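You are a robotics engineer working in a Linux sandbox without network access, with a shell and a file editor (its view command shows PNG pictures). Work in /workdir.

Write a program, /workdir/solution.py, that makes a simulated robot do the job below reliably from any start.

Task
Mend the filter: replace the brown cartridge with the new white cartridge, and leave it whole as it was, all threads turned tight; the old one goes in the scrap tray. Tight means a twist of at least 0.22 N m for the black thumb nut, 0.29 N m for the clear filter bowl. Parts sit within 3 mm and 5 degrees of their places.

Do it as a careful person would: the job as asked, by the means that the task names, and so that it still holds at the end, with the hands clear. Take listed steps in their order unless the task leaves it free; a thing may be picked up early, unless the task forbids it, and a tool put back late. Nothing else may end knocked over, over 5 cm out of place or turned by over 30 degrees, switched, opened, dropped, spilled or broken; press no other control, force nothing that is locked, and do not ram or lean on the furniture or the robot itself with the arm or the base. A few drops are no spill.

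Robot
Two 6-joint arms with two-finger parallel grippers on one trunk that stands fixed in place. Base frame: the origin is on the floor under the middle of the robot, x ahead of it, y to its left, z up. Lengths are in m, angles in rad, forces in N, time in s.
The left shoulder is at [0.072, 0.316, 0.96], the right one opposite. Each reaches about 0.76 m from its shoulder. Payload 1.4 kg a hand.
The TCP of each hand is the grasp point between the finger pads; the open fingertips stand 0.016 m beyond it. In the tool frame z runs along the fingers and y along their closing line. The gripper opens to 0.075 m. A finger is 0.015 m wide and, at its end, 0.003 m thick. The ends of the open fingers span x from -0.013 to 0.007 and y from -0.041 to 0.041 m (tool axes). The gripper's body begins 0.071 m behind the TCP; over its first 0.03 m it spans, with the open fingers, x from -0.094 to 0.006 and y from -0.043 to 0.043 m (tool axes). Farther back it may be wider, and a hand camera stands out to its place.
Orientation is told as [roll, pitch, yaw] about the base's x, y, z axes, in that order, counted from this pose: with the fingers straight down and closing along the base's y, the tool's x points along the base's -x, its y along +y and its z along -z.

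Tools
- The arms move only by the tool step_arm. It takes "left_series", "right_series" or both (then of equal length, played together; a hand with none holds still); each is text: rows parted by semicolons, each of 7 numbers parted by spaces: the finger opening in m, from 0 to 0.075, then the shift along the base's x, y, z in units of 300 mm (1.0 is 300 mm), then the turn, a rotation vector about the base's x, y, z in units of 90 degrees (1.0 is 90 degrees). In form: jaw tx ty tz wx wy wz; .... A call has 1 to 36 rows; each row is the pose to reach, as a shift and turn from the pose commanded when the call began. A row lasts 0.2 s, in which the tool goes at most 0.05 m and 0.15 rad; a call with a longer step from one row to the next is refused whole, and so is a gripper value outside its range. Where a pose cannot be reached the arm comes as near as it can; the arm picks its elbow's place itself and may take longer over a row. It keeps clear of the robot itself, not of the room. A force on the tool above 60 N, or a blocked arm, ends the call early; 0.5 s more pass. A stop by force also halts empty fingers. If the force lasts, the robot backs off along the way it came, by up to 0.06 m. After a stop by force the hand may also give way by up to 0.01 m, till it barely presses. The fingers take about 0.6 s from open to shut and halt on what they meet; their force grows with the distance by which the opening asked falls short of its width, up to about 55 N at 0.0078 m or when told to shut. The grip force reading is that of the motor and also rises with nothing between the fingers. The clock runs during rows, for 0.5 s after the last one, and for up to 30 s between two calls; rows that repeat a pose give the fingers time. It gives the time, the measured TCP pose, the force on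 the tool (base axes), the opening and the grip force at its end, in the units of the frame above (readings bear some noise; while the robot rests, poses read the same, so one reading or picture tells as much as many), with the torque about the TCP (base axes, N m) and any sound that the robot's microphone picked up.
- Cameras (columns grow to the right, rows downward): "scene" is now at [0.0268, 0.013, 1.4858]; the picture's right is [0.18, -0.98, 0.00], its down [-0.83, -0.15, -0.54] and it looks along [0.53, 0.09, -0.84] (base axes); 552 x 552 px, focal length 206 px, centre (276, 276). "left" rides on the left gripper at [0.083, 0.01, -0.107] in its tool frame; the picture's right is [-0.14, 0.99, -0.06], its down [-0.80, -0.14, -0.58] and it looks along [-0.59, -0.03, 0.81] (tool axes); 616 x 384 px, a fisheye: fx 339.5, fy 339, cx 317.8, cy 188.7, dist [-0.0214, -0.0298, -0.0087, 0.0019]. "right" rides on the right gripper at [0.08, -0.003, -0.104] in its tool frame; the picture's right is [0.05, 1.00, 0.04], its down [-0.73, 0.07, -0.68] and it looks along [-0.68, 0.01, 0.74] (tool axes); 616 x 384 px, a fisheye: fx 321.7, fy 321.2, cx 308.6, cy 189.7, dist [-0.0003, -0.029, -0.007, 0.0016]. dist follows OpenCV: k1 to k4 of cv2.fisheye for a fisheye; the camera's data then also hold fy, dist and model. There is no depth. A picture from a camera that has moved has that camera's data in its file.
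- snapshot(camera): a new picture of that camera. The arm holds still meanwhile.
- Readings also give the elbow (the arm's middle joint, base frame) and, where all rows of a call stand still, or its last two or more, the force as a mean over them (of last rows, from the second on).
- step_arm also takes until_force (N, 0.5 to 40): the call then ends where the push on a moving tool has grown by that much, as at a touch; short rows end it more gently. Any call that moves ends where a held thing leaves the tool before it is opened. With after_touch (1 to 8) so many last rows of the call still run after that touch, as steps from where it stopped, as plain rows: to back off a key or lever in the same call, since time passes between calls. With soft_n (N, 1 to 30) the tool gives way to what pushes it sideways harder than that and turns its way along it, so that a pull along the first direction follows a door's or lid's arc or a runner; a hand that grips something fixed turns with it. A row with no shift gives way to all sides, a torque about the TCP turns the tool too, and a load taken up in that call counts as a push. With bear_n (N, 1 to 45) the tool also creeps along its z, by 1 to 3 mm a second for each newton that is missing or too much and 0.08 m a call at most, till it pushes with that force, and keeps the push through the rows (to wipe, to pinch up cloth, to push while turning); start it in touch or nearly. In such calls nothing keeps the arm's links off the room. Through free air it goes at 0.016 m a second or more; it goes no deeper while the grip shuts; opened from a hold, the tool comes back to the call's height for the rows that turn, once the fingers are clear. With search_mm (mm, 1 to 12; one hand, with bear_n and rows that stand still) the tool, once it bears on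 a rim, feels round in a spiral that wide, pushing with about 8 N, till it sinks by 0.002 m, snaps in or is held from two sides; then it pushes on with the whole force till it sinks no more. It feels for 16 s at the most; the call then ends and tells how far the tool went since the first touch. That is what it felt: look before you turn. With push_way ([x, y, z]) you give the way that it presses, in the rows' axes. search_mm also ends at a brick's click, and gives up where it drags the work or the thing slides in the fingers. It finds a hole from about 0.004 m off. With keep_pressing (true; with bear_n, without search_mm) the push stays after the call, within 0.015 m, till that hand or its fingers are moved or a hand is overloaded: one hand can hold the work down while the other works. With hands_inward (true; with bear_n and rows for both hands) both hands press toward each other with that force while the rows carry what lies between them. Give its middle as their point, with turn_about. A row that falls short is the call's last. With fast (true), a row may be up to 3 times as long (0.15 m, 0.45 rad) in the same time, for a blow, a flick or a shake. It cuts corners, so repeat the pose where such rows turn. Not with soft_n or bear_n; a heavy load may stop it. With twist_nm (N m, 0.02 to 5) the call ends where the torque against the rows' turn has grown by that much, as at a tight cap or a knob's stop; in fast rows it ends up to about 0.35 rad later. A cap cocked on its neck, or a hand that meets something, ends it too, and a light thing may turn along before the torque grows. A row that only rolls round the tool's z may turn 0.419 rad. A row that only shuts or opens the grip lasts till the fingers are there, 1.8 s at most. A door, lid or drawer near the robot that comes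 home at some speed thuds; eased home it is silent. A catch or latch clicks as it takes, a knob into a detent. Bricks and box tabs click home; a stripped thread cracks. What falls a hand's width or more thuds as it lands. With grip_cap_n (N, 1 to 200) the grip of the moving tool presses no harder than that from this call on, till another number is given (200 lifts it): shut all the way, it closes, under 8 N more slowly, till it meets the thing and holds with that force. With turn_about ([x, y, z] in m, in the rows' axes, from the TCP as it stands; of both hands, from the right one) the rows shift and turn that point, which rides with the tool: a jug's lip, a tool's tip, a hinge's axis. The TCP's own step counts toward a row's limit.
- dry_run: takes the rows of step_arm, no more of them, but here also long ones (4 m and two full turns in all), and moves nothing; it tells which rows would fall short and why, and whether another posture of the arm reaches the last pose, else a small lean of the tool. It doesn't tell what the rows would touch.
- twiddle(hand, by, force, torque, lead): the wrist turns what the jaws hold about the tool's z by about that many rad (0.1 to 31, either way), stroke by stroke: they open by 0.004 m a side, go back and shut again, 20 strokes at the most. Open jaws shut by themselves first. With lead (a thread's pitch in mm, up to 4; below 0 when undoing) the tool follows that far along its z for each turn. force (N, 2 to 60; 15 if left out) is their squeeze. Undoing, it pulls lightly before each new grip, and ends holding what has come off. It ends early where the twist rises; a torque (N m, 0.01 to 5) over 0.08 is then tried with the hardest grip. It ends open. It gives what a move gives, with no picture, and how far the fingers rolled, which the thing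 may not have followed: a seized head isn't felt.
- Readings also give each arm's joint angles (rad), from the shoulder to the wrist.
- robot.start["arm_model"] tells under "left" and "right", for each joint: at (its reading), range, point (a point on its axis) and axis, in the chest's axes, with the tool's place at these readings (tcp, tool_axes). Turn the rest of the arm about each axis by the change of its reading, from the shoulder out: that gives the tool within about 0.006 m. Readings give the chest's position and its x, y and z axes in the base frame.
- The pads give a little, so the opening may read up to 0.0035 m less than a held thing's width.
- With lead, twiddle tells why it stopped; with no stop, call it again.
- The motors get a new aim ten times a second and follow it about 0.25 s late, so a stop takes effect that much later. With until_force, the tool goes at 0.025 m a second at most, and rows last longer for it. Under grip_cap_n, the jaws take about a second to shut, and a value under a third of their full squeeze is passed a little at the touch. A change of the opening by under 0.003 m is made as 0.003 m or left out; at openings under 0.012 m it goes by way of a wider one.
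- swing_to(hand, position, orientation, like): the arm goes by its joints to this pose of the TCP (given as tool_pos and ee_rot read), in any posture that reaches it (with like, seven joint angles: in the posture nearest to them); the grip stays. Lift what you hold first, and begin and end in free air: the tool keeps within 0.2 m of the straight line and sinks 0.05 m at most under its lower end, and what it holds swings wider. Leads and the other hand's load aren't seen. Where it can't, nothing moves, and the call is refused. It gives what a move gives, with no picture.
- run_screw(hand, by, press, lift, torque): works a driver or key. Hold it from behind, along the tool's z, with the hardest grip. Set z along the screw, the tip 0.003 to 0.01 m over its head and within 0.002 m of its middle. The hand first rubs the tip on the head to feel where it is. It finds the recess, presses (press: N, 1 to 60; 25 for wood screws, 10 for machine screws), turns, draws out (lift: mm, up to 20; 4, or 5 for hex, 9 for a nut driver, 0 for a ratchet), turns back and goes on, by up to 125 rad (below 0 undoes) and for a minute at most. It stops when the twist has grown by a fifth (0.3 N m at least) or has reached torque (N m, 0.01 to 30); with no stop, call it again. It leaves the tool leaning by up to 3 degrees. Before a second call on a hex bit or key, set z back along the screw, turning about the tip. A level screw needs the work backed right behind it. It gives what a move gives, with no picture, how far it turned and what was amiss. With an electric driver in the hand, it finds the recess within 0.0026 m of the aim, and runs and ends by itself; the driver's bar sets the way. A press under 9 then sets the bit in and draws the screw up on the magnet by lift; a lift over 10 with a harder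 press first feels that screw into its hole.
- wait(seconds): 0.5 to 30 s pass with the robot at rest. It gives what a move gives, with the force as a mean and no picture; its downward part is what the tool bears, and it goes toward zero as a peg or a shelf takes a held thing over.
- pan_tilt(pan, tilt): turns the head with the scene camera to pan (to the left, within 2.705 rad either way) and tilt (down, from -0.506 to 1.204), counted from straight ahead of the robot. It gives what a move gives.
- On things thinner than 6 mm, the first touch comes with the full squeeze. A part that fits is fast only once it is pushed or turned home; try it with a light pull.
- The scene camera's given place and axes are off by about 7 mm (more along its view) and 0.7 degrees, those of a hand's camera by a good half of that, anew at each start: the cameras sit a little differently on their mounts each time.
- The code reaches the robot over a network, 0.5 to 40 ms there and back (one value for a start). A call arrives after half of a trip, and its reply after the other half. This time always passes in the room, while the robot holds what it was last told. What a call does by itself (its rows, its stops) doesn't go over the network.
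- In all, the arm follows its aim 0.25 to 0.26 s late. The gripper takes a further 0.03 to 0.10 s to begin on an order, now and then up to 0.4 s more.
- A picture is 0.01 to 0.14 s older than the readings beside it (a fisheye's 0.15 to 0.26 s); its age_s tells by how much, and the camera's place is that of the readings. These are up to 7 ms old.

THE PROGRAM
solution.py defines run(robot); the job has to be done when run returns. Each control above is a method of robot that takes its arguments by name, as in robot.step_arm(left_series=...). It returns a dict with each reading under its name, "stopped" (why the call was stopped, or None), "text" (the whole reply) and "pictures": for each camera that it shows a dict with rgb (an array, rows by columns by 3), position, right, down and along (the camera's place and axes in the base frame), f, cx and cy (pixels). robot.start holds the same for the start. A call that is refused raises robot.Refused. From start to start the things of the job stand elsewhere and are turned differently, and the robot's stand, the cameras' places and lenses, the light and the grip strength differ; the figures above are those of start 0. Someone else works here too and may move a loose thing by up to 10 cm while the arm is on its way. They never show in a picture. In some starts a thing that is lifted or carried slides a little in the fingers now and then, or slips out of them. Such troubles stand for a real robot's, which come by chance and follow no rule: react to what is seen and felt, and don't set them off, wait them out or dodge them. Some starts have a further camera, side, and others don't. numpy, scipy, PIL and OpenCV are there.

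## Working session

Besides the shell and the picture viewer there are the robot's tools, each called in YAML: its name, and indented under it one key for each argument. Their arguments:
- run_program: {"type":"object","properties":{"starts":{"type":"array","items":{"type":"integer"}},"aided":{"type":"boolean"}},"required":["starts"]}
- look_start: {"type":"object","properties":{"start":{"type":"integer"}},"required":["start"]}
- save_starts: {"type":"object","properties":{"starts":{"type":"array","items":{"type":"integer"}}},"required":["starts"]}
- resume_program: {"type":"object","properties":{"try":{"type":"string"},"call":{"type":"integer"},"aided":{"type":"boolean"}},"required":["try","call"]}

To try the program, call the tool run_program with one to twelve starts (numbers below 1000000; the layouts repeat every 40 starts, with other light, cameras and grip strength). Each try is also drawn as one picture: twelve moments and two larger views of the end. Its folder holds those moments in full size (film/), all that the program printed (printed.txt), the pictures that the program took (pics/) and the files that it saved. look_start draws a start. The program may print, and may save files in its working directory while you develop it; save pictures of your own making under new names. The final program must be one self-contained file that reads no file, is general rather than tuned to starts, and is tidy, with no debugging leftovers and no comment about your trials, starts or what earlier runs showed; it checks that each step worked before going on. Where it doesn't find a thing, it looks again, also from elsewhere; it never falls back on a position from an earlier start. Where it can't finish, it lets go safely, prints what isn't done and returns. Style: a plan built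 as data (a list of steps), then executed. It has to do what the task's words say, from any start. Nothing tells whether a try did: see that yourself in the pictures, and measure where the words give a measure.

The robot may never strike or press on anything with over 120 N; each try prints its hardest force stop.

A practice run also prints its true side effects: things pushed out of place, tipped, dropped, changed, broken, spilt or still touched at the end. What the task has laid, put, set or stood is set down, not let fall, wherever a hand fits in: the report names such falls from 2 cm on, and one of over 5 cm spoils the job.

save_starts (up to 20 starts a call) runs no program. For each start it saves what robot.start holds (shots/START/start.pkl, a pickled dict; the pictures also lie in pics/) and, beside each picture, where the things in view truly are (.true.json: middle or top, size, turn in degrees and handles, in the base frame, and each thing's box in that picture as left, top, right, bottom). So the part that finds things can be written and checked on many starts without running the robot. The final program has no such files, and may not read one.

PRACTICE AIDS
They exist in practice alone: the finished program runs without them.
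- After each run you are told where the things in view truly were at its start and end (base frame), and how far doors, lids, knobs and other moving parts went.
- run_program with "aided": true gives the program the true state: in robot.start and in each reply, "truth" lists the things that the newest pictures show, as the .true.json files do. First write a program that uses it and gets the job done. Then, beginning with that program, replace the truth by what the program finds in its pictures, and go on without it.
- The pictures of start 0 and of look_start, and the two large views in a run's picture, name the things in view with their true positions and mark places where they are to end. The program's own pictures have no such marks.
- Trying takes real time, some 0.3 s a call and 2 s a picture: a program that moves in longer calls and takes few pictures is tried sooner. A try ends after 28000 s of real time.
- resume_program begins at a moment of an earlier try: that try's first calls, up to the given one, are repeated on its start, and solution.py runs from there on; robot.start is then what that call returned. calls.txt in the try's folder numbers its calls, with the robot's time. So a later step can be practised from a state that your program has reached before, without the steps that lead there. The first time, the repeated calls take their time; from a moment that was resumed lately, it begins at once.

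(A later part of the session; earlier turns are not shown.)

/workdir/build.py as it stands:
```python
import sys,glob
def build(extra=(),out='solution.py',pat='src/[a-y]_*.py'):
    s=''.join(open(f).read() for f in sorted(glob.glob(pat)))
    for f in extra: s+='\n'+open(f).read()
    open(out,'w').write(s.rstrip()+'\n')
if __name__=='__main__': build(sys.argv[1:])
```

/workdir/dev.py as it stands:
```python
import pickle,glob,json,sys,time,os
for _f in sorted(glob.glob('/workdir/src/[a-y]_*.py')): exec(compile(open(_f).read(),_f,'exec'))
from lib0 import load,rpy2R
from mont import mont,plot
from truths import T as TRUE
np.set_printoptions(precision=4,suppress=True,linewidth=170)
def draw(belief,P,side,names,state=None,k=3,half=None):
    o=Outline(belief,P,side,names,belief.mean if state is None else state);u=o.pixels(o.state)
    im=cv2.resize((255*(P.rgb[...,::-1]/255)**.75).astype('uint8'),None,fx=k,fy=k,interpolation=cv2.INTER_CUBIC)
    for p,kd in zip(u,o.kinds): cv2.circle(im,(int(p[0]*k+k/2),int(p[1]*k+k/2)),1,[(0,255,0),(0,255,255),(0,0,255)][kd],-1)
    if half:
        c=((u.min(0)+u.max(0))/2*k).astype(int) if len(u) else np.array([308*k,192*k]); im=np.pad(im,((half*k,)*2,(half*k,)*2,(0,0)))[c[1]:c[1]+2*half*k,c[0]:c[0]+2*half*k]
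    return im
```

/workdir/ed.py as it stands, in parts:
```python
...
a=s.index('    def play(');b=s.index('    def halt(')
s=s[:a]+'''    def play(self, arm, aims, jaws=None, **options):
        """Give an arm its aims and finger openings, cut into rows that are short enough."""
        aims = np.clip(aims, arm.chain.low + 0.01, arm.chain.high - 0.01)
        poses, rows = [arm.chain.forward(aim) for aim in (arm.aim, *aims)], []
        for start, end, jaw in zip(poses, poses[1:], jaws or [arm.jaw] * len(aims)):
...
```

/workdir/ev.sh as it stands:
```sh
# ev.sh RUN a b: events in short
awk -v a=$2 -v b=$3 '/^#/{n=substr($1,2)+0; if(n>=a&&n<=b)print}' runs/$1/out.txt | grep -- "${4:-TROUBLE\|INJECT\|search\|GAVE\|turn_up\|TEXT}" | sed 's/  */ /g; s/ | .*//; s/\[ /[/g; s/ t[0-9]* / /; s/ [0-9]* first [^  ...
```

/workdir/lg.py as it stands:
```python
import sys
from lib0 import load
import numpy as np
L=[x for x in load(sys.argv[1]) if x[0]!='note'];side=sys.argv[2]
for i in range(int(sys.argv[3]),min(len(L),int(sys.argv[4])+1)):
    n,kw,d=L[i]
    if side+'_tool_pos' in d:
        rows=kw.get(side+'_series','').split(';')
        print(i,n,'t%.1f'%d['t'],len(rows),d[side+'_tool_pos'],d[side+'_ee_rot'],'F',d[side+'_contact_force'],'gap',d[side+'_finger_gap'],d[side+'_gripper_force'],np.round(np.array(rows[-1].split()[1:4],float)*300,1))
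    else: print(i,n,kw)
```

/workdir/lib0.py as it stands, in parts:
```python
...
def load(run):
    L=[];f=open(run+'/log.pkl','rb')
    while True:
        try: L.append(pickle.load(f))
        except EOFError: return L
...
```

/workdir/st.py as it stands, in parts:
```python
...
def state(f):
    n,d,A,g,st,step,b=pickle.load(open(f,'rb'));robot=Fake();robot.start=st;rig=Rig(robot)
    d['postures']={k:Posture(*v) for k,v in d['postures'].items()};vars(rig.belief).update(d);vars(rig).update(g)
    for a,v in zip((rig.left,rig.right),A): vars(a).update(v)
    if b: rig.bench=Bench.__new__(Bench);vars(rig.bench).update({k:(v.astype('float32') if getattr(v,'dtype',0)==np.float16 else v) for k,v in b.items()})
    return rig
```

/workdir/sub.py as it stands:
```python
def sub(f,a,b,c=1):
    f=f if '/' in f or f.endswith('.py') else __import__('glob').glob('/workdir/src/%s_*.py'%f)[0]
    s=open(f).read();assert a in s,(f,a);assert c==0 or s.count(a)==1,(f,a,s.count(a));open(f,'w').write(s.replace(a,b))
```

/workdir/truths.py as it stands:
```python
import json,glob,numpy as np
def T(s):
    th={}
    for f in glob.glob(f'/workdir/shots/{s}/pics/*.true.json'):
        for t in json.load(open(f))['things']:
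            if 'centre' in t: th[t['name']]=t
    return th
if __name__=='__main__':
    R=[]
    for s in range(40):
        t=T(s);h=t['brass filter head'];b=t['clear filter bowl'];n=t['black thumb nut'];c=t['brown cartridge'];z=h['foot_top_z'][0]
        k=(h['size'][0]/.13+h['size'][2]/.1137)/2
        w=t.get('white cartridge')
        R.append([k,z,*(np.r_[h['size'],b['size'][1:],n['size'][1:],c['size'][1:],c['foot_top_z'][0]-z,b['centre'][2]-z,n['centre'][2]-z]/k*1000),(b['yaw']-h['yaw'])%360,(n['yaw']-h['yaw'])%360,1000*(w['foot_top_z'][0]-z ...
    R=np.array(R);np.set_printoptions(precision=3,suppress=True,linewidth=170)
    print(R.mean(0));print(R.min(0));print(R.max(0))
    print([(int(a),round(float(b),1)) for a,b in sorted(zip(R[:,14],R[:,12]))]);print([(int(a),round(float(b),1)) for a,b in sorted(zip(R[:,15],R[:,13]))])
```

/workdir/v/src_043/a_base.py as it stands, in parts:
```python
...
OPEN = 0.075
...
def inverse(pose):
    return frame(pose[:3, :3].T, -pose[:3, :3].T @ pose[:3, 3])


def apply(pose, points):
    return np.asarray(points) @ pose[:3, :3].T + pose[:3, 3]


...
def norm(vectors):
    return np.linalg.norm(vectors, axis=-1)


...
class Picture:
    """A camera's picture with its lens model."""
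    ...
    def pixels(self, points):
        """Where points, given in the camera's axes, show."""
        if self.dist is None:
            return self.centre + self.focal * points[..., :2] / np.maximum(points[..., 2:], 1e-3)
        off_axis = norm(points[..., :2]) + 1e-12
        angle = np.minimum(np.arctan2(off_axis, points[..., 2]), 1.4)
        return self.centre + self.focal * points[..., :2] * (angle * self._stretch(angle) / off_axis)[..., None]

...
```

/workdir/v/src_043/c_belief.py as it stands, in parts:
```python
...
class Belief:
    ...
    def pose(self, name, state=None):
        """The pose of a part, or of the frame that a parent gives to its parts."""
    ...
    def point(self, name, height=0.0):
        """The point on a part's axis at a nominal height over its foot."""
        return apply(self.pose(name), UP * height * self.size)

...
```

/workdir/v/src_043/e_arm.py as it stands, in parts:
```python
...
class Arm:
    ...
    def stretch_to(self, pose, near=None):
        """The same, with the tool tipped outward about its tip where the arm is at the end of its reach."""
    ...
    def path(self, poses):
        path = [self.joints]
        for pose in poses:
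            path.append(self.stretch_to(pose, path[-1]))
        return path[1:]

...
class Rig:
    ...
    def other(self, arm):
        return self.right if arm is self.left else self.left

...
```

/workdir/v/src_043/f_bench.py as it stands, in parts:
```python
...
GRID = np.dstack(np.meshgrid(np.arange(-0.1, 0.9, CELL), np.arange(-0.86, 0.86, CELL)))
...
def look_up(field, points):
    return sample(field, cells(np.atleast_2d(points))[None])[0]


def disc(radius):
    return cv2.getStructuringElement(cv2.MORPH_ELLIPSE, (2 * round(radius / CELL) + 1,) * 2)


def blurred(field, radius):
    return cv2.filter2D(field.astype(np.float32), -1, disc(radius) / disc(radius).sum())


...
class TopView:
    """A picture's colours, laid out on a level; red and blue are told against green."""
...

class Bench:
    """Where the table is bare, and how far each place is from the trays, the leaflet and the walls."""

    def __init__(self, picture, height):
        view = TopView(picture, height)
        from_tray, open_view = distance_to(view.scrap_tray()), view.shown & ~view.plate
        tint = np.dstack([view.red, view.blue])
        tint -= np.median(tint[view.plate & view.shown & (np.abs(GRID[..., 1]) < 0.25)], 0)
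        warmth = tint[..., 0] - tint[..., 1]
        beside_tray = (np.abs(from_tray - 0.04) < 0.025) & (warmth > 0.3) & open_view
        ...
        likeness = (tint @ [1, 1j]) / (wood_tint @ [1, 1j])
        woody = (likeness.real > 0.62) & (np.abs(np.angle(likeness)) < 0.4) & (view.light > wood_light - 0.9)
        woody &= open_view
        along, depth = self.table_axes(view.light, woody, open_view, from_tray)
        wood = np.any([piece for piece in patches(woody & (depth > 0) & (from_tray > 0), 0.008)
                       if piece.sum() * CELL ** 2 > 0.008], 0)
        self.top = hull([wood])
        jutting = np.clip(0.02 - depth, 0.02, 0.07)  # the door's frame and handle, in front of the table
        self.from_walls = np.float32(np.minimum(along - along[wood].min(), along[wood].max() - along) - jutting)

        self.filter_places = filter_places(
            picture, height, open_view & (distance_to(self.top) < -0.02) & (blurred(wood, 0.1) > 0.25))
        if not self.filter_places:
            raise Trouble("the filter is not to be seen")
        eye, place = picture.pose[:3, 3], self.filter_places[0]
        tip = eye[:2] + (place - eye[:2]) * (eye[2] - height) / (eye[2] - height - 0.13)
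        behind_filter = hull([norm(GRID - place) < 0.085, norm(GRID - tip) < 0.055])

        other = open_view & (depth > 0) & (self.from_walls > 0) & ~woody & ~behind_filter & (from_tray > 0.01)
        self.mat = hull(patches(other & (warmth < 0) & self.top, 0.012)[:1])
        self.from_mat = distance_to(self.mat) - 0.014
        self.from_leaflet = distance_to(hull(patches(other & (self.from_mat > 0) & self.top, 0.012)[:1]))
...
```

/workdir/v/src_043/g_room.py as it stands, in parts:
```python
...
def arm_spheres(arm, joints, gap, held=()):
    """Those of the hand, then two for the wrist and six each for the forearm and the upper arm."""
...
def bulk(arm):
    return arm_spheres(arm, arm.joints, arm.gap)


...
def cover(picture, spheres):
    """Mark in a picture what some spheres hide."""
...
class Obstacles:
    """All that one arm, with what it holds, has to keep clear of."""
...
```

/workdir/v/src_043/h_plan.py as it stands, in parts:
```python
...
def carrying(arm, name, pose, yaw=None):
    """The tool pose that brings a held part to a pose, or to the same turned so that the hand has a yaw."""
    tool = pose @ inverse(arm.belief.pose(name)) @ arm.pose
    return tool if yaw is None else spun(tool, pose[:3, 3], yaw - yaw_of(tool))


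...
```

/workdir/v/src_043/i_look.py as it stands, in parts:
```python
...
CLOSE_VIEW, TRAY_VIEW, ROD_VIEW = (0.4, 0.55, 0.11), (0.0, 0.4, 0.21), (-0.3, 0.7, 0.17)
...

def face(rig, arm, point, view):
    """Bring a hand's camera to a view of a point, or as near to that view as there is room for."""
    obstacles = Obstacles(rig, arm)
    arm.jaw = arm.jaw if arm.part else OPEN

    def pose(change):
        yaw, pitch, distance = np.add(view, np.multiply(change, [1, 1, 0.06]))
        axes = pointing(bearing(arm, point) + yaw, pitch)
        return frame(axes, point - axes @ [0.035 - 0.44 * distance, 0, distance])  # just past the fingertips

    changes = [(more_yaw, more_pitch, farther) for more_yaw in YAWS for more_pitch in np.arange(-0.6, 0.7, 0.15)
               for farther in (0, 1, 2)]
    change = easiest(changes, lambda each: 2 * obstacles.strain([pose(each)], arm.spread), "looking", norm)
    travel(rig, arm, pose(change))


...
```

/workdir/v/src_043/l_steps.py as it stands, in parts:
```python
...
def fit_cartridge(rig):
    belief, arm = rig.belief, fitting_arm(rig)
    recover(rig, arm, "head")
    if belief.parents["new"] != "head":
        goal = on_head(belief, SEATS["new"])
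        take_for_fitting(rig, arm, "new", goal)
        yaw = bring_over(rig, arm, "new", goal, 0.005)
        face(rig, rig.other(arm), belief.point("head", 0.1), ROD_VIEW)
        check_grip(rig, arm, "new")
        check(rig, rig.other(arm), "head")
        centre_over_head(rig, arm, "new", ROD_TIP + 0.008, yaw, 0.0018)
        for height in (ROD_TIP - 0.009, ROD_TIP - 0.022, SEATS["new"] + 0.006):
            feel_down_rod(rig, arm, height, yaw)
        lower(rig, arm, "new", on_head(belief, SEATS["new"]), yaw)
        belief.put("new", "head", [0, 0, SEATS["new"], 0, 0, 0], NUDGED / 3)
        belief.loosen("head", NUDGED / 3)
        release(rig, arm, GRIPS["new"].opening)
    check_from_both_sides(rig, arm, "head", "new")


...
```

```bash
cd /workdir; cat > t23.py <<'E'
from dev import *
F={}
for f in sorted(glob.glob('runs/0[34]*/pics/006_scene.png')):
    c=json.load(open(f[:-3]+'json'));k=int(f.split('start')[1].split('/')[0])
    if k%40 not in F or c['f']<F[k%40][1]: F[k%40]=(f,c['f'],k)
T=[]
for k in sorted(F):
    f,fo,n=F[k];im=cv2.imread(f)[230:520,0:190].copy();cv2.putText(im,'%d (%d) f%d'%(k,n,fo),(2,12),0,.4,(0,255,255));T.append(im)
T+=[0*T[0]]*(-len(T)%10)
cv2.imwrite('m.png',np.vstack([np.hstack(T[i:i+10]) for i in range(0,len(T),10)]))
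E
python t23.py
```

```text
(no output)
```

View /workdir/m.png

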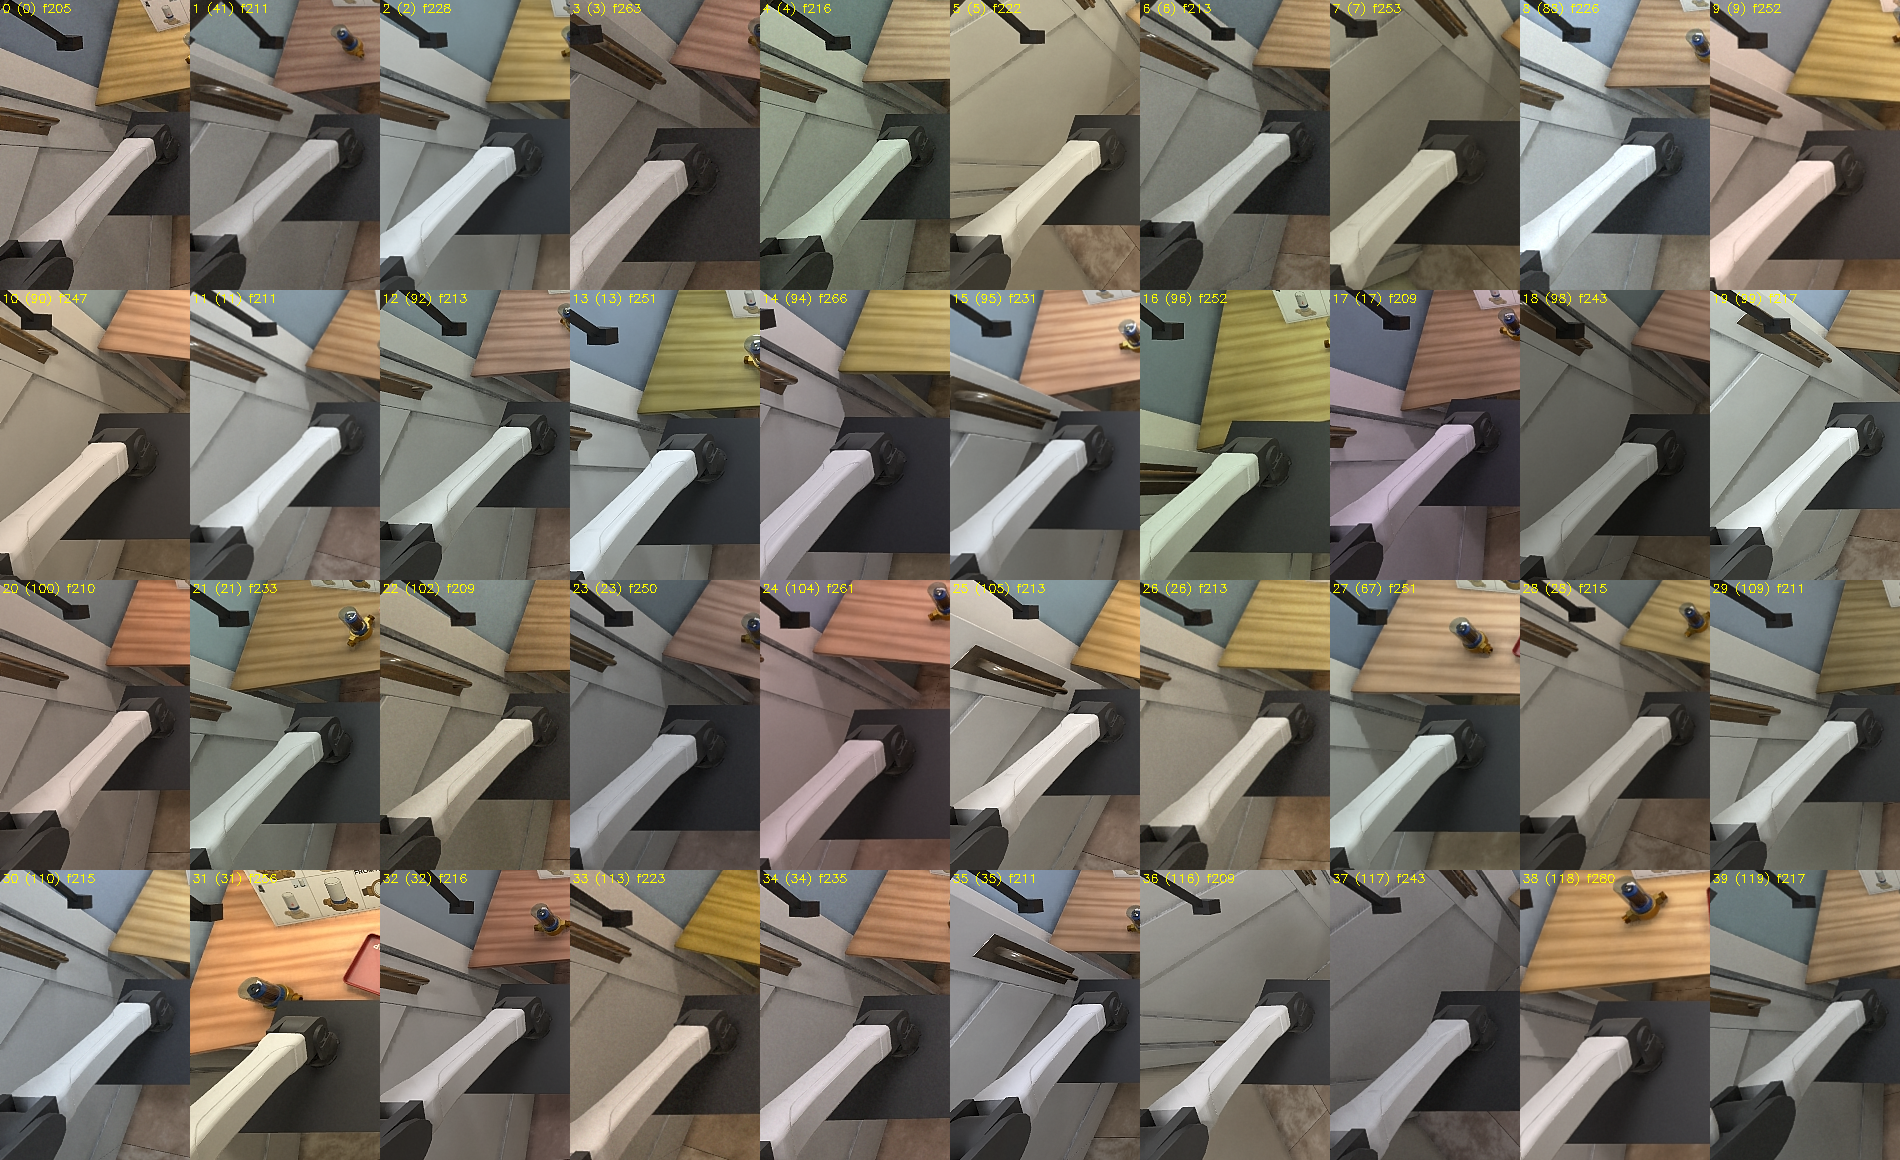

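```bash
cd /workdir && sed -n 125,190p src/f_bench.py; cat > t24.py <<'E'
from st import *
import pickle
D={0:(0.133,0.62),5:(0.526,0.475),8:(0.205,0.622),14:(0.24,0.565),18:(0.339,0.587),24:(0.281,0.693),32:(0.165,0.628),36:(0.493,0.365),38:(0.128,0.691)}
def overview(run):
    rig=state(run+'/s1.pkl');c=json.load(open(run+'/pics/006_scene.json'));c['rgb']=cv2.imread(run+'/pics/006_scene.png')[...,::-1].copy()
    P=Picture(c);cover(P,np.vstack([bulk(rig.left),bulk(rig.right)]));return rig,P
R={}
for f in sorted(glob.glob('runs/03[3-9]*/s1.pkl')+glob.glob('runs/04*/s1.pkl')): R[int(f.split('start')[1].split('/')[0])]=os.path.dirname(f)
if __name__=='__main__':
  print(len(R))
  for n in sorted(R,key=lambda n:(n%40,n)):
    if n%40 in D:
        rig,P=overview(R[n]);keep={}
        old=Bench.table_axes
        def spy(*a): keep['r']=old(*a[-4:]);return keep['r']
        Bench.table_axes=spy;b=Bench(P,rig.belief.table);Bench.table_axes=staticmethod(old)
        along,depth=keep['r'];h=np.array(D[n%40])
        print(n,look_up(np.float32(depth),h),look_up(b.from_walls,h))
E
OMP_NUM_THREADS=1 python t24.py
```

```text
        if not self.filter_places:
            raise Trouble("the filter is not to be seen")
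        eye, place = picture.pose[:3, 3], self.filter_places[0]
        tip = eye[:2] + (place - eye[:2]) * (eye[2] - height) / (eye[2] - height - 0.13)
        behind_filter = hull([norm(GRID - place) < 0.085, norm(GRID - tip) < 0.055])

        other = open_view & (depth > 0) & (self.from_walls > 0) & ~woody & ~behind_filter & (from_tray > 0.01)
        self.mat = hull(patches(other & (warmth < 0) & self.top, 0.012)[:1])
        self.from_mat = distance_to(self.mat) - 0.014
        self.from_leaflet = distance_to(hull(patches(other & (self.from_mat > 0) & self.top, 0.012)[:1]))
        self.from_edges = -distance_to((wood | (behind_filter & self.top)) & ~view.plate)
        self.from_tray = distance_to(TopView(picture, height + TRAY_RIM / 2).scrap_tray())

    @staticmethod
    def table_axes(light, woody, open_view, from_tray):
        """Each cell's place along the wood's grain, and how far it lies behind the front edge."""
        by_y, by_x = np.gradient(light)
        grain = np.angle(((by_x + 1j * by_y) ** 2)[distance_to(woody) < -0.02].sum()) / 2
        nearer = cells(GRID - 3 * CELL * level(grain)[:2])
        drop = woody * np.clip(light - sample(np.where(open_view, light, 9), nearer) - 0.25, 0, 0.3)
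        edges = []
        for angle in grain + np.linspace(-0.1, 0.1, 21):
            rows = np.round((GRID @ level(angle)[:2] + 1) / CELL).astype(int)
            strength = np.bincount(rows.ravel(), drop.ravel())[:rows[from_tray < 0].min() + 3]
            edges.append((strength.max(), angle, strength.argmax() * CELL - 1))
        _, angle, edge = max(edges)
        return GRID @ level(angle + np.pi / 2)[:2], GRID @ level(angle)[:2] - edge + CELL

    def floor(self, place):
        """How high over the table a thing stands at a place."""
        if look_up(self.from_tray, place) < 0:
            return TRAY_FLOOR
        return MAT_TOP if look_up(self.from_mat, place) < -0.009 else 0.0

    @property
    def tray(self):
        return GRID[self.from_tray < 0].mean(0)

    def bare(self, places):
        """How far places are from all that is not bare table."""
        fields = self.from_edges, self.from_tray, self.from_mat, self.from_leaflet
        return np.min([look_up(field, places) for field in fields], 0)

    def bar(self, place):
        """Note that something is in the way about a place."""
        self.from_edges = np.minimum(self.from_edges, np.float32(norm(GRID - place[:2]) + 0.02))

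    def follow_tray(self, picture, height):
        """Shift the tray to where a picture shows it, if only in part, and tell whether that was only a little.

        A little is the scene camera's error, and so holds for the whole table.
        """
        view = TopView(picture, height + 0.9 * TRAY_RIM)
        left, top, width, depth = cv2.boundingRect(np.uint8(self.from_tray < 0))
        shape = np.float32(self.from_tray[top:top + depth, left:left + width] < 0)
        agreement = cv2.matchTemplate(np.float32(view.shown * (2 * view.scrap_tray() - 1)), shape, cv2.TM_CCORR)
        shift = CELL * (np.argwhere(agreement > 0.97 * agreement.max()).mean(0)[::-1] - [left, top])
        little = norm(shift) < 0.04
        others = [self.from_walls, self.from_edges, self.from_mat, self.from_leaflet] if little else []
        for field in (self.from_tray, *others):
            field[:] = sample(field, cells(GRID - shift))
        return little


66
5 [-0.1001] [-0.0541]
8 [-0.0852] [-0.0513]
14 [-0.0816] [-0.0332]
94 [-0.0918] [-0.0393]
18 [-0.0825] [-0.0278]
98 [-0.0869] [-0.0645]
24 [-0.0976] [-0.0461]
64 [-0.1017] [-0.0329]
104 [-0.0741] [-0.0629]
32 [-0.0856] [-0.049]
112 [-0.0813] [-0.0314]
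36 [-0.0829] [-0.0523]
116 [-0.0847] [-0.0377]
118 [-0.0991] [-0.0274]
```

```bash
cd /workdir && cat > t25.py <<'E'
from t24 import *
C={}
for n in sorted(R,key=lambda n:(n%40,n)):
    try: rig,P=overview(R[n])
    except Exception as e: print(n,e);continue
    keep={};old=Bench.table_axes
    def spy(*a): keep['r']=old(*a[-4:]);return keep['r']
    Bench.table_axes=spy;b=Bench(P,rig.belief.table);Bench.table_axes=staticmethod(old)
    along,depth=keep['r'];C[n]=dict(depth=np.float32(depth),fw=b.from_walls,table=rig.belief.table,cov=P.covered,run=R[n])
pickle.dump(C,open('door.pkl','wb'))
E
OMP_NUM_THREADS=1 python t25.py; cat > t26.py <<'E'
from t24 import *
C=pickle.load(open('door.pkl','rb'));D[35]=(.178,.44)
def door_handle(picture,height,likely):
    views=[TopView(picture,height+up) for up in (0.13,0.16,0.19,0.22)]
    darkness=np.min([view.shown*~view.plate*cv2.morphologyEx(blurred(view.light+view.blue-view.red,0.008),cv2.MORPH_BLACKHAT,disc(0.05)) for view in views],0)*likely
    places=GRID[darkness>max(0.3,0.5*darkness.max())]
    return min(places,key=lambda p:norm(p-picture.pose[:2,3]),default=None),darkness
T=[]
for n,c in C.items():
    j=json.load(open(c['run']+'/pics/006_scene.json'));j['rgb']=cv2.imread(c['run']+'/pics/006_scene.png')[...,::-1].copy();P=Picture(j);P.covered=c['cov']
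    likely=(np.abs(c['depth']+0.11)<0.05)&(np.abs(c['fw']-0.05)<0.15)
    p,dk=door_handle(P,c['table'],likely)
    s='%d max %.2f '%(n,dk.max())
    if p is not None: s+='fw %.3f d %.2f '%(look_up(c['fw'],p)[0],look_up(c['depth'],p)[0])+('err %s'%np.round(p-D[n%40],3) if n%40 in D else '')
    print(s,end=' | ')
    if p is not None and look_up(c['fw'],p)[0]>0:
        im=j['rgb'][...,::-1].copy();u=P.pixels(apply(inverse(P.pose),np.array([[*p,c['table']+.113],[*p,c['table']+.25]]))).astype(int)
        cv2.circle(im,tuple(u[0]),4,(0,255,0),1);cv2.circle(im,tuple(u[1]),4,(0,0,255),1)
        im=(im[230:480,:190] if p[1]>0 else im[230:480,-190:]).copy();cv2.putText(im,str(n),(2,12),0,.4,(0,255,255));T.append(im)
T+=[0*T[0]]*(-len(T)%7)
cv2.imwrite('m.png',np.vstack([np.hstack(T[i:i+7]) for i in range(0,len(T),7)]))
E
OMP_NUM_THREADS=1 python t26.py
```

```text
1 max 1.40 fw 0.124 d -0.12  | 41 max 1.43 fw 0.124 d -0.11  | 3 max 1.36 fw 0.049 d -0.10  | 4 max 1.25 fw -0.056 d -0.08  | 84 max 1.33 fw -0.053 d -0.09  | 5 max 1.40 fw -0.061 d -0.09 err [0.01  0.001] | 6 max 1.37 fw -0.059 d -0.09  | 8 max 0.54 fw 0.150 d -0.10 err [ 0.011 -0.946] | 9 max 1.35 fw 0.050 d -0.10  | 10 max 1.11 fw -0.060 d -0.09  | 11 max 1.22 fw -0.062 d -0.09  | 92 max 1.27 fw -0.060 d -0.09  | 13 max 0.49 fw 0.042 d -0.07  | 93 max 0.38 fw 0.171 d -0.07  | 14 max 0.44 fw 0.181 d -0.10 err [-0.016 -0.929] | 94 max 0.72 fw 0.034 d -0.09 err [ 0.004 -0.073] | 15 max 1.52 fw 0.136 d -0.13  | 95 max 1.41 fw 0.147 d -0.13  | 16 max 1.34 fw 0.043 d -0.08  | 96 max 1.31 fw 0.033 d -0.08  | 17 max 0.44 fw 0.198 d -0.07  | 97 max 0.45 fw 0.142 d -0.08  | 18 max 1.15 fw -0.072 d -0.11 err [-0.019  0.049] | 98 max 0.70 fw 0.150 d -0.08 err [-0.039 -0.211] | 19 max 1.20 fw 0.104 d -0.11  | 99 max 1.27 fw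 0.096 d -0.11  | 20 max 0.39 fw 0.036 d -0.07  | 100 max 1.25 fw -0.046 d -0.10  | 61 max 0.28  | 101 max 0.62 fw 0.198 d -0.12  | 22 max 0.46 fw 0.037 d -0.08  | 102 max 1.31 fw -0.062 d -0.09  | 23 max 1.14 fw -0.057 d -0.09  | 103 max 0.33 fw 0.040 d -0.06  | 24 max 0.41 fw 0.199 d -0.11 err [-0.109 -0.889] | 64 max 0.40 fw 0.142 d -0.10 err [-0.101 -0.997] | 104 max 0.50 fw 0.196 d -0.10 err [-0.109 -0.905] | 25 max 1.51 fw 0.062 d -0.11  | 105 max 1.52 fw 0.075 d -0.11  | 26 max 0.36 fw 0.061 d -0.07  | 106 max 0.23  | 27 max 0.33 fw 0.198 d -0.06  | 67 max 0.32 fw 0.198 d -0.06  | 107 max 0.15  | 28 max 1.30 fw -0.056 d -0.09  | 108 max 1.26 fw -0.058 d -0.09  | 29 max 0.43 fw 0.039 d -0.07  | 109 max 1.26 fw -0.060 d -0.09  | 30 max 0.30 fw 0.026 d -0.06  | 110 max 1.31 fw -0.059 d -0.09  | 31 max 0.00  | 111 max 0.00  | 32 max 1.15 fw -0.057 d -0.09 err [-0.005  0.008] | 112 max 0.42 fw 0.153 d -0.10 err [ 0.059 -0.932] | 33 max 0.35 fw 0.052 d -0.07  | 113 max 1.29 fw -0.066 d -0.09  | 34 max 0.92 fw -0.058 d -0.09  | 114 max 0.39 fw 0.046 d -0.07  | 35 max 1.37 fw 0.179 d -0.13 err [-0.006 -0.012] | 115 max 1.30 fw 0.161 d -0.14 err [-0.018  0.   ] | 36 max 1.37 fw -0.062 d -0.09 err [0.003 0.011] | 116 max 1.36 fw -0.056 d -0.08 err [0.015 0.011] | 37 max 1.32 fw -0.056 d -0.09  | 117 max 1.28 fw -0.055 d -0.09  | 118 max 0.38 fw 0.135 d -0.09 err [ 0.108 -0.991] | 119 max 1.32 fw -0.061 d -0.08  | 
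```

View /workdir/m.png

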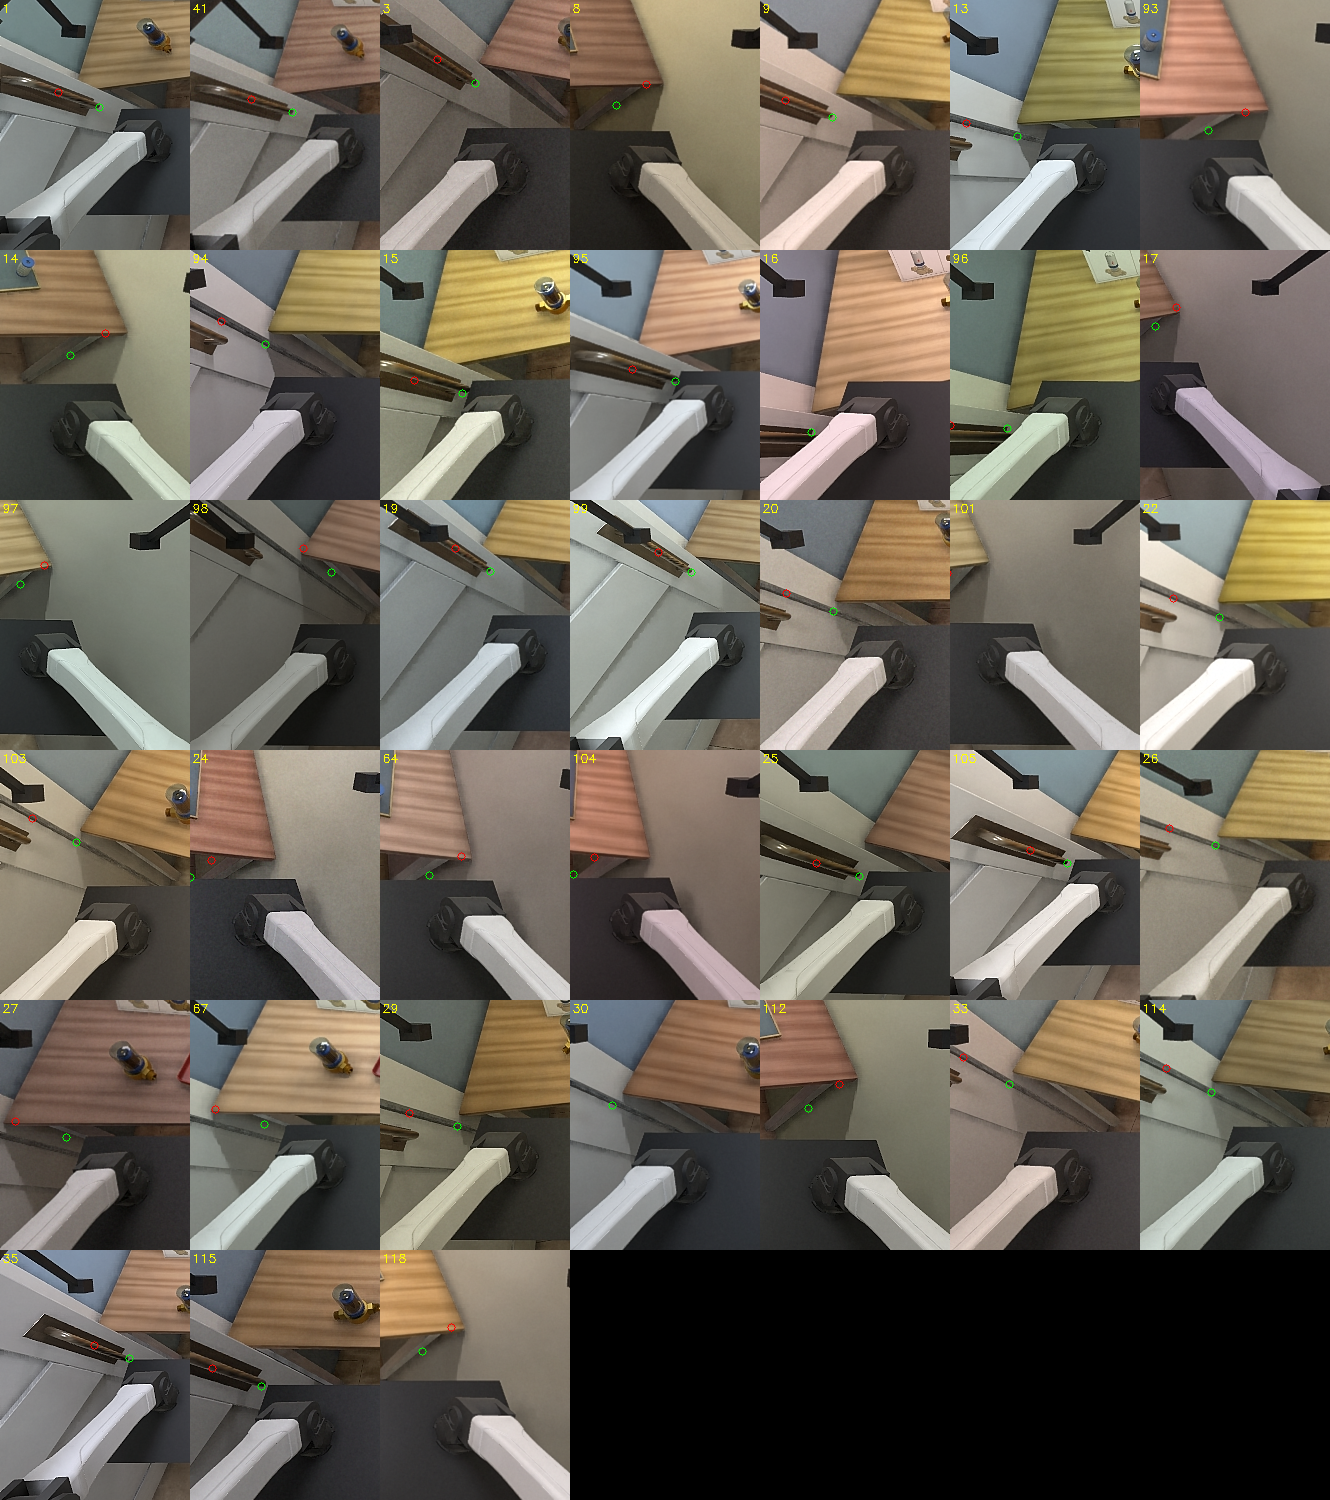

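```bash
cd /workdir && cat > e_.py <<'E'
from sub import sub
sub('f','''class Bench:
''','''def door_handle(picture, height, likely):
    """Where the door's upright bar of dark bronze has its lower end at a height, or None."""
    views = [TopView(picture, height + up) for up in (0.015, 0.045, 0.075, 0.105)]
    darkness = np.min([cv2.morphologyEx(blurred(view.light + view.blue - view.red, 0.008), cv2.MORPH_BLACKHAT, disc(0.05))
                       * (likely & view.shown & ~view.plate) for view in views], 0)
    places = GRID[darkness >= darkness.max() / 2]
    return places[norm(places - picture.pose[:2, 3]).argmin()] if darkness.max() > 0.9 else None


class Bench:
''')
sub('f','''along[wood].max() - along) - jutting)
''','''along[wood].max() - along) - jutting)
        handle = door_handle(picture, height + 0.115, (np.abs(depth + 0.12) < 0.06) & (self.from_walls < 0.26))
        if handle is not None:  # the door may stand ajar
            beside, behind = (field - look_up(np.float32(field), handle) for field in (along, depth))
            self.from_walls = np.float32(np.minimum(self.from_walls, np.hypot(beside - 0.06, behind - 0.01) - 0.07))
''')
E
python e_.py; cat > t27.py <<'E'
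from t24 import *
import dev
for n in sorted(R,key=lambda n:(n%40,n)):
    rig,P=overview(R[n]);keep={};old=dev.door_handle
    def spy(*a): keep['r']=old(*a);return keep['r']
    dev.door_handle=spy;b=Bench(P,rig.belief.table);dev.door_handle=old
    h=keep['r']
    if h is not None and look_up(rig.bench.from_walls,h)>-0.02: print(n,h,look_up(rig.bench.from_walls,h),end=' | ')
E
OMP_NUM_THREADS=1 python t27.py; awk 'length>120{print FILENAME": "FNR}' src/*.py; ./ev.sh 043_start119 180 222 "" 200; python lg.py runs/043_start119 left 196 226 | cut -c1-150;  python lg.py runs/043_start119 right 203 203 | cut -c1-150
```

```text
1 [0.18  0.496] [0.1238] | 41 [0.16 0.5 ] [0.1242] | 3 [0.272 0.456] [0.049] | 9 [0.18 0.5 ] [0.0502] | 15 [0.128 0.44 ] [0.136] | 95 [0.128 0.44 ] [0.1475] | 16 [0.048 0.476] [0.0428] | 96 [0.048 0.48 ] [0.0335] | 19 [0.3   0.476] [0.1043] | 99 [0.288 0.48 ] [0.0963] | 25 [0.148 0.444] [0.0625] | 105 [0.16  0.452] [0.0755] | 35 [0.172 0.428] [0.1792] | 115 [0.16 0.44] [0.1606] | src/f_bench.py: 103
#203 TEXT None ['left hand out of reach, approached as far as the arm can: row 3 (row 3: the arm would meet the other arm; short by 0.004 m and 0.0 rad)']
#205 TEXT None ['left hand out of reach, approached as far as the arm can: row 1 (row 1: the arm would meet the other arm; short by 0.004 m and 0.0 rad)']
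#206 ('the left arm has fallen short') send<send<play<follow<glide<feel_down_rod<fit_cartridge
196 snapshot {'camera': 'right'}
197 step_arm t447.1 5 [0.3152, 0.3583, 0.9019] [0.026, 0.042, -1.454] F [-1.1, 1.5, 2.0] gap 0.0374 16.6 [ -0.7  -7.8 -22.3]
198 step_arm t448.4 4 [0.3163, 0.359, 0.9069] [0.045, 0.036, -1.454] F [2.1, -1.9, -1.3] gap 0.0374 16.6 [ 5.1  2.1 13.9]
199 snapshot {'camera': 'left'}
200 snapshot {'camera': 'right'}
201 step_arm t450.7 6 [0.3155, 0.3586, 0.8863] [0.033, 0.036, -1.454] F [-0.5, -0.1, 3.0] gap 0.0374 17.3 [ -6.9   0.4 -30.6]
202 step_arm t452.3 5 [0.3152, 0.3591, 0.8735] [0.028, 0.039, -1.452] F [-0.8, -0.9, 2.3] gap 0.0374 17.2 [ -0.4   1.5 -12.1]
203 step_arm t453.4 10 [0.3157, 0.3581, 0.8618] [0.025, 0.038, -1.456] F [-0.4, 0.4, 2.9] gap 0.0374 16.8 [ -1.8  -1.4 -40.6]
204 swing_to t454.1 1 [0.3156, 0.3581, 0.862] [0.025, 0.038, -1.456] F [0.6, 0.3, 0.4] gap 0.0374 16.2 []
205 step_arm t454.8 8 [0.3159, 0.3576, 0.8618] [0.026, 0.038, -1.456] F [0.4, -0.2, 1.2] gap 0.0374 16.5 [ -5.    0.8 -32.8]
206 swing_to t455.5 1 [0.3156, 0.358, 0.8617] [0.026, 0.038, -1.456] F [0.4, -0.3, -0.1] gap 0.0374 17.3 []
207 wait t457.0 1 [0.3156, 0.358, 0.8617] [0.025, 0.038, -1.456] F [0.3, 0.2, -0.1] gap 0.0374 16.8 []
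208 step_arm t459.0 7 [0.3155, 0.3587, 0.9105] [0.04, 0.038, -1.454] F [-0.4, -0.3, -4.6] gap 0.0374 16.1 [ 3.6  1.4 57. ]
209 snapshot {'camera': 'left'}
210 step_arm t460.0 1 [0.3154, 0.3587, 0.9105] [0.04, 0.038, -1.454] F [-1.0, 0.9, -3.5] gap 0.0374 16.8 []
211 step_arm t460.7 1 [0.3154, 0.3587, 0.9105] [0.04, 0.038, -1.454] F [-0.7, -0.1, -4.2] gap 0.0374 16.2 []
212 step_arm t462.6 1 [0.3154, 0.3587, 0.9105] [0.04, 0.038, -1.454] F [-0.1, -0.5, -4.8] gap 0.0374 16.7 []
213 step_arm t467.3 1 [0.3154, 0.3587, 0.9105] [0.04, 0.038, -1.454] F [0.0, -0.4, -4.0] gap 0.0374 16.5 []
214 snapshot {'camera': 'left'}
215 step_arm t471.0 15 [0.3085, 0.3626, 0.911] [0.044, 0.009, -0.569] F [-6.0, -1.9, -1.9] gap 0.0374 16.6 [-8.8  4.5 -7.3]
216 step_arm t476.7 1 [0.3084, 0.3626, 0.911] [0.044, 0.009, -0.569] F [-5.6, -0.4, -1.8] gap 0.0374 16.7 []
217 snapshot {'camera': 'left'}
218 snapshot {'camera': 'right'}
219 step_arm t478.5 4 [0.3105, 0.3643, 0.9032] [0.049, 0.005, -0.566] F [-0.1, -1.6, 2.6] gap 0.0374 16.5 [ -3.4   1.9 -14. ]
220 snapshot {'camera': 'left'}
221 snapshot {'camera': 'right'}
222 step_arm t481.1 6 [0.3087, 0.3641, 0.8855] [0.049, 0.003, -0.566] F [-0.6, -2.4, 2.0] gap 0.0374 16.4 [ -1.8  -0.5 -16.9]
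223 step_arm t482.7 5 [0.3078, 0.3635, 0.8729] [0.045, 0.005, -0.566] F [-0.9, -0.1, 2.5] gap 0.0374 16.6 [  0.   -1.8 -12.7]
224 step_arm t485.2 10 [0.3079, 0.3636, 0.8324] [0.052, 0.0, -0.567] F [1.0, -0.5, 2.5] gap 0.0374 17.0 [ -1.6  -0.1 -40.1]
225 step_arm t486.5 4 [0.3082, 0.3637, 0.826] [0.049, 0.004, -0.566] F [2.1, -0.4, 6.7] gap 0.0374 16.2 [ -0.3   0.  -10.8]
226 step_arm t487.2 1 [0.3084, 0.3637, 0.8268] [0.051, 0.003, -0.568] F [0.4, 0.0, 0.8] gap 0.0374 16.4 [ 6.5  1.2 10.4]
203 step_arm t453.4 1 [0.2463, 0.2437, 0.9572] [0.009, -0.78, 1.262] F [-4.2, -10.3, -3.2] gap 0.0749 0.0 []
```

```bash
cd /workdir && cat > e_.py <<'E'
from sub import sub
sub('f','''    views = [TopView(picture, height + up) for up in (0.015, 0.045, 0.075, 0.105)]
    darkness = np.min([cv2.morphologyEx(blurred(view.light + view.blue - view.red, 0.008), cv2.MORPH_BLACKHAT, disc(0.05))
                       * (likely & view.shown & ~view.plate) for view in views], 0)
''','''    darkness = np.inf
    for view in (TopView(picture, height + up) for up in (0.015, 0.045, 0.075, 0.105)):
        bronze = cv2.morphologyEx(blurred(view.light + view.blue - view.red, 0.008), cv2.MORPH_BLACKHAT, disc(0.05))
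        darkness = np.minimum(darkness, bronze * (likely & view.shown & ~view.plate))
''')
sub('i','''def face(rig, arm, point, view):
    """Bring a hand's camera to a view of a point, or as near to that view as there is room for."""
    obstacles = Obstacles(rig, arm)
''','''def face(rig, arm, point, view, *reserved):
    """Bring a hand's camera to a view of a point, or as near to it as there is room for outside reserved spheres."""
    obstacles = Obstacles(rig, arm)
    obstacles.bodies += reserved
''')
sub('l','''        face(rig, rig.other(arm), belief.point("head", 0.1), ROD_VIEW)
''','''        lowered = arm_spheres(arm, arm.stretch_to(carrying(arm, "new", goal, yaw)), OPEN)
        face(rig, rig.other(arm), belief.point("head", 0.1), ROD_VIEW, lowered)
''')
E
python e_.py; python build.py devlib.py trace.py; awk 'length>120{print FILENAME": "FNR}' src/*.py
```

```text
(no output)
```

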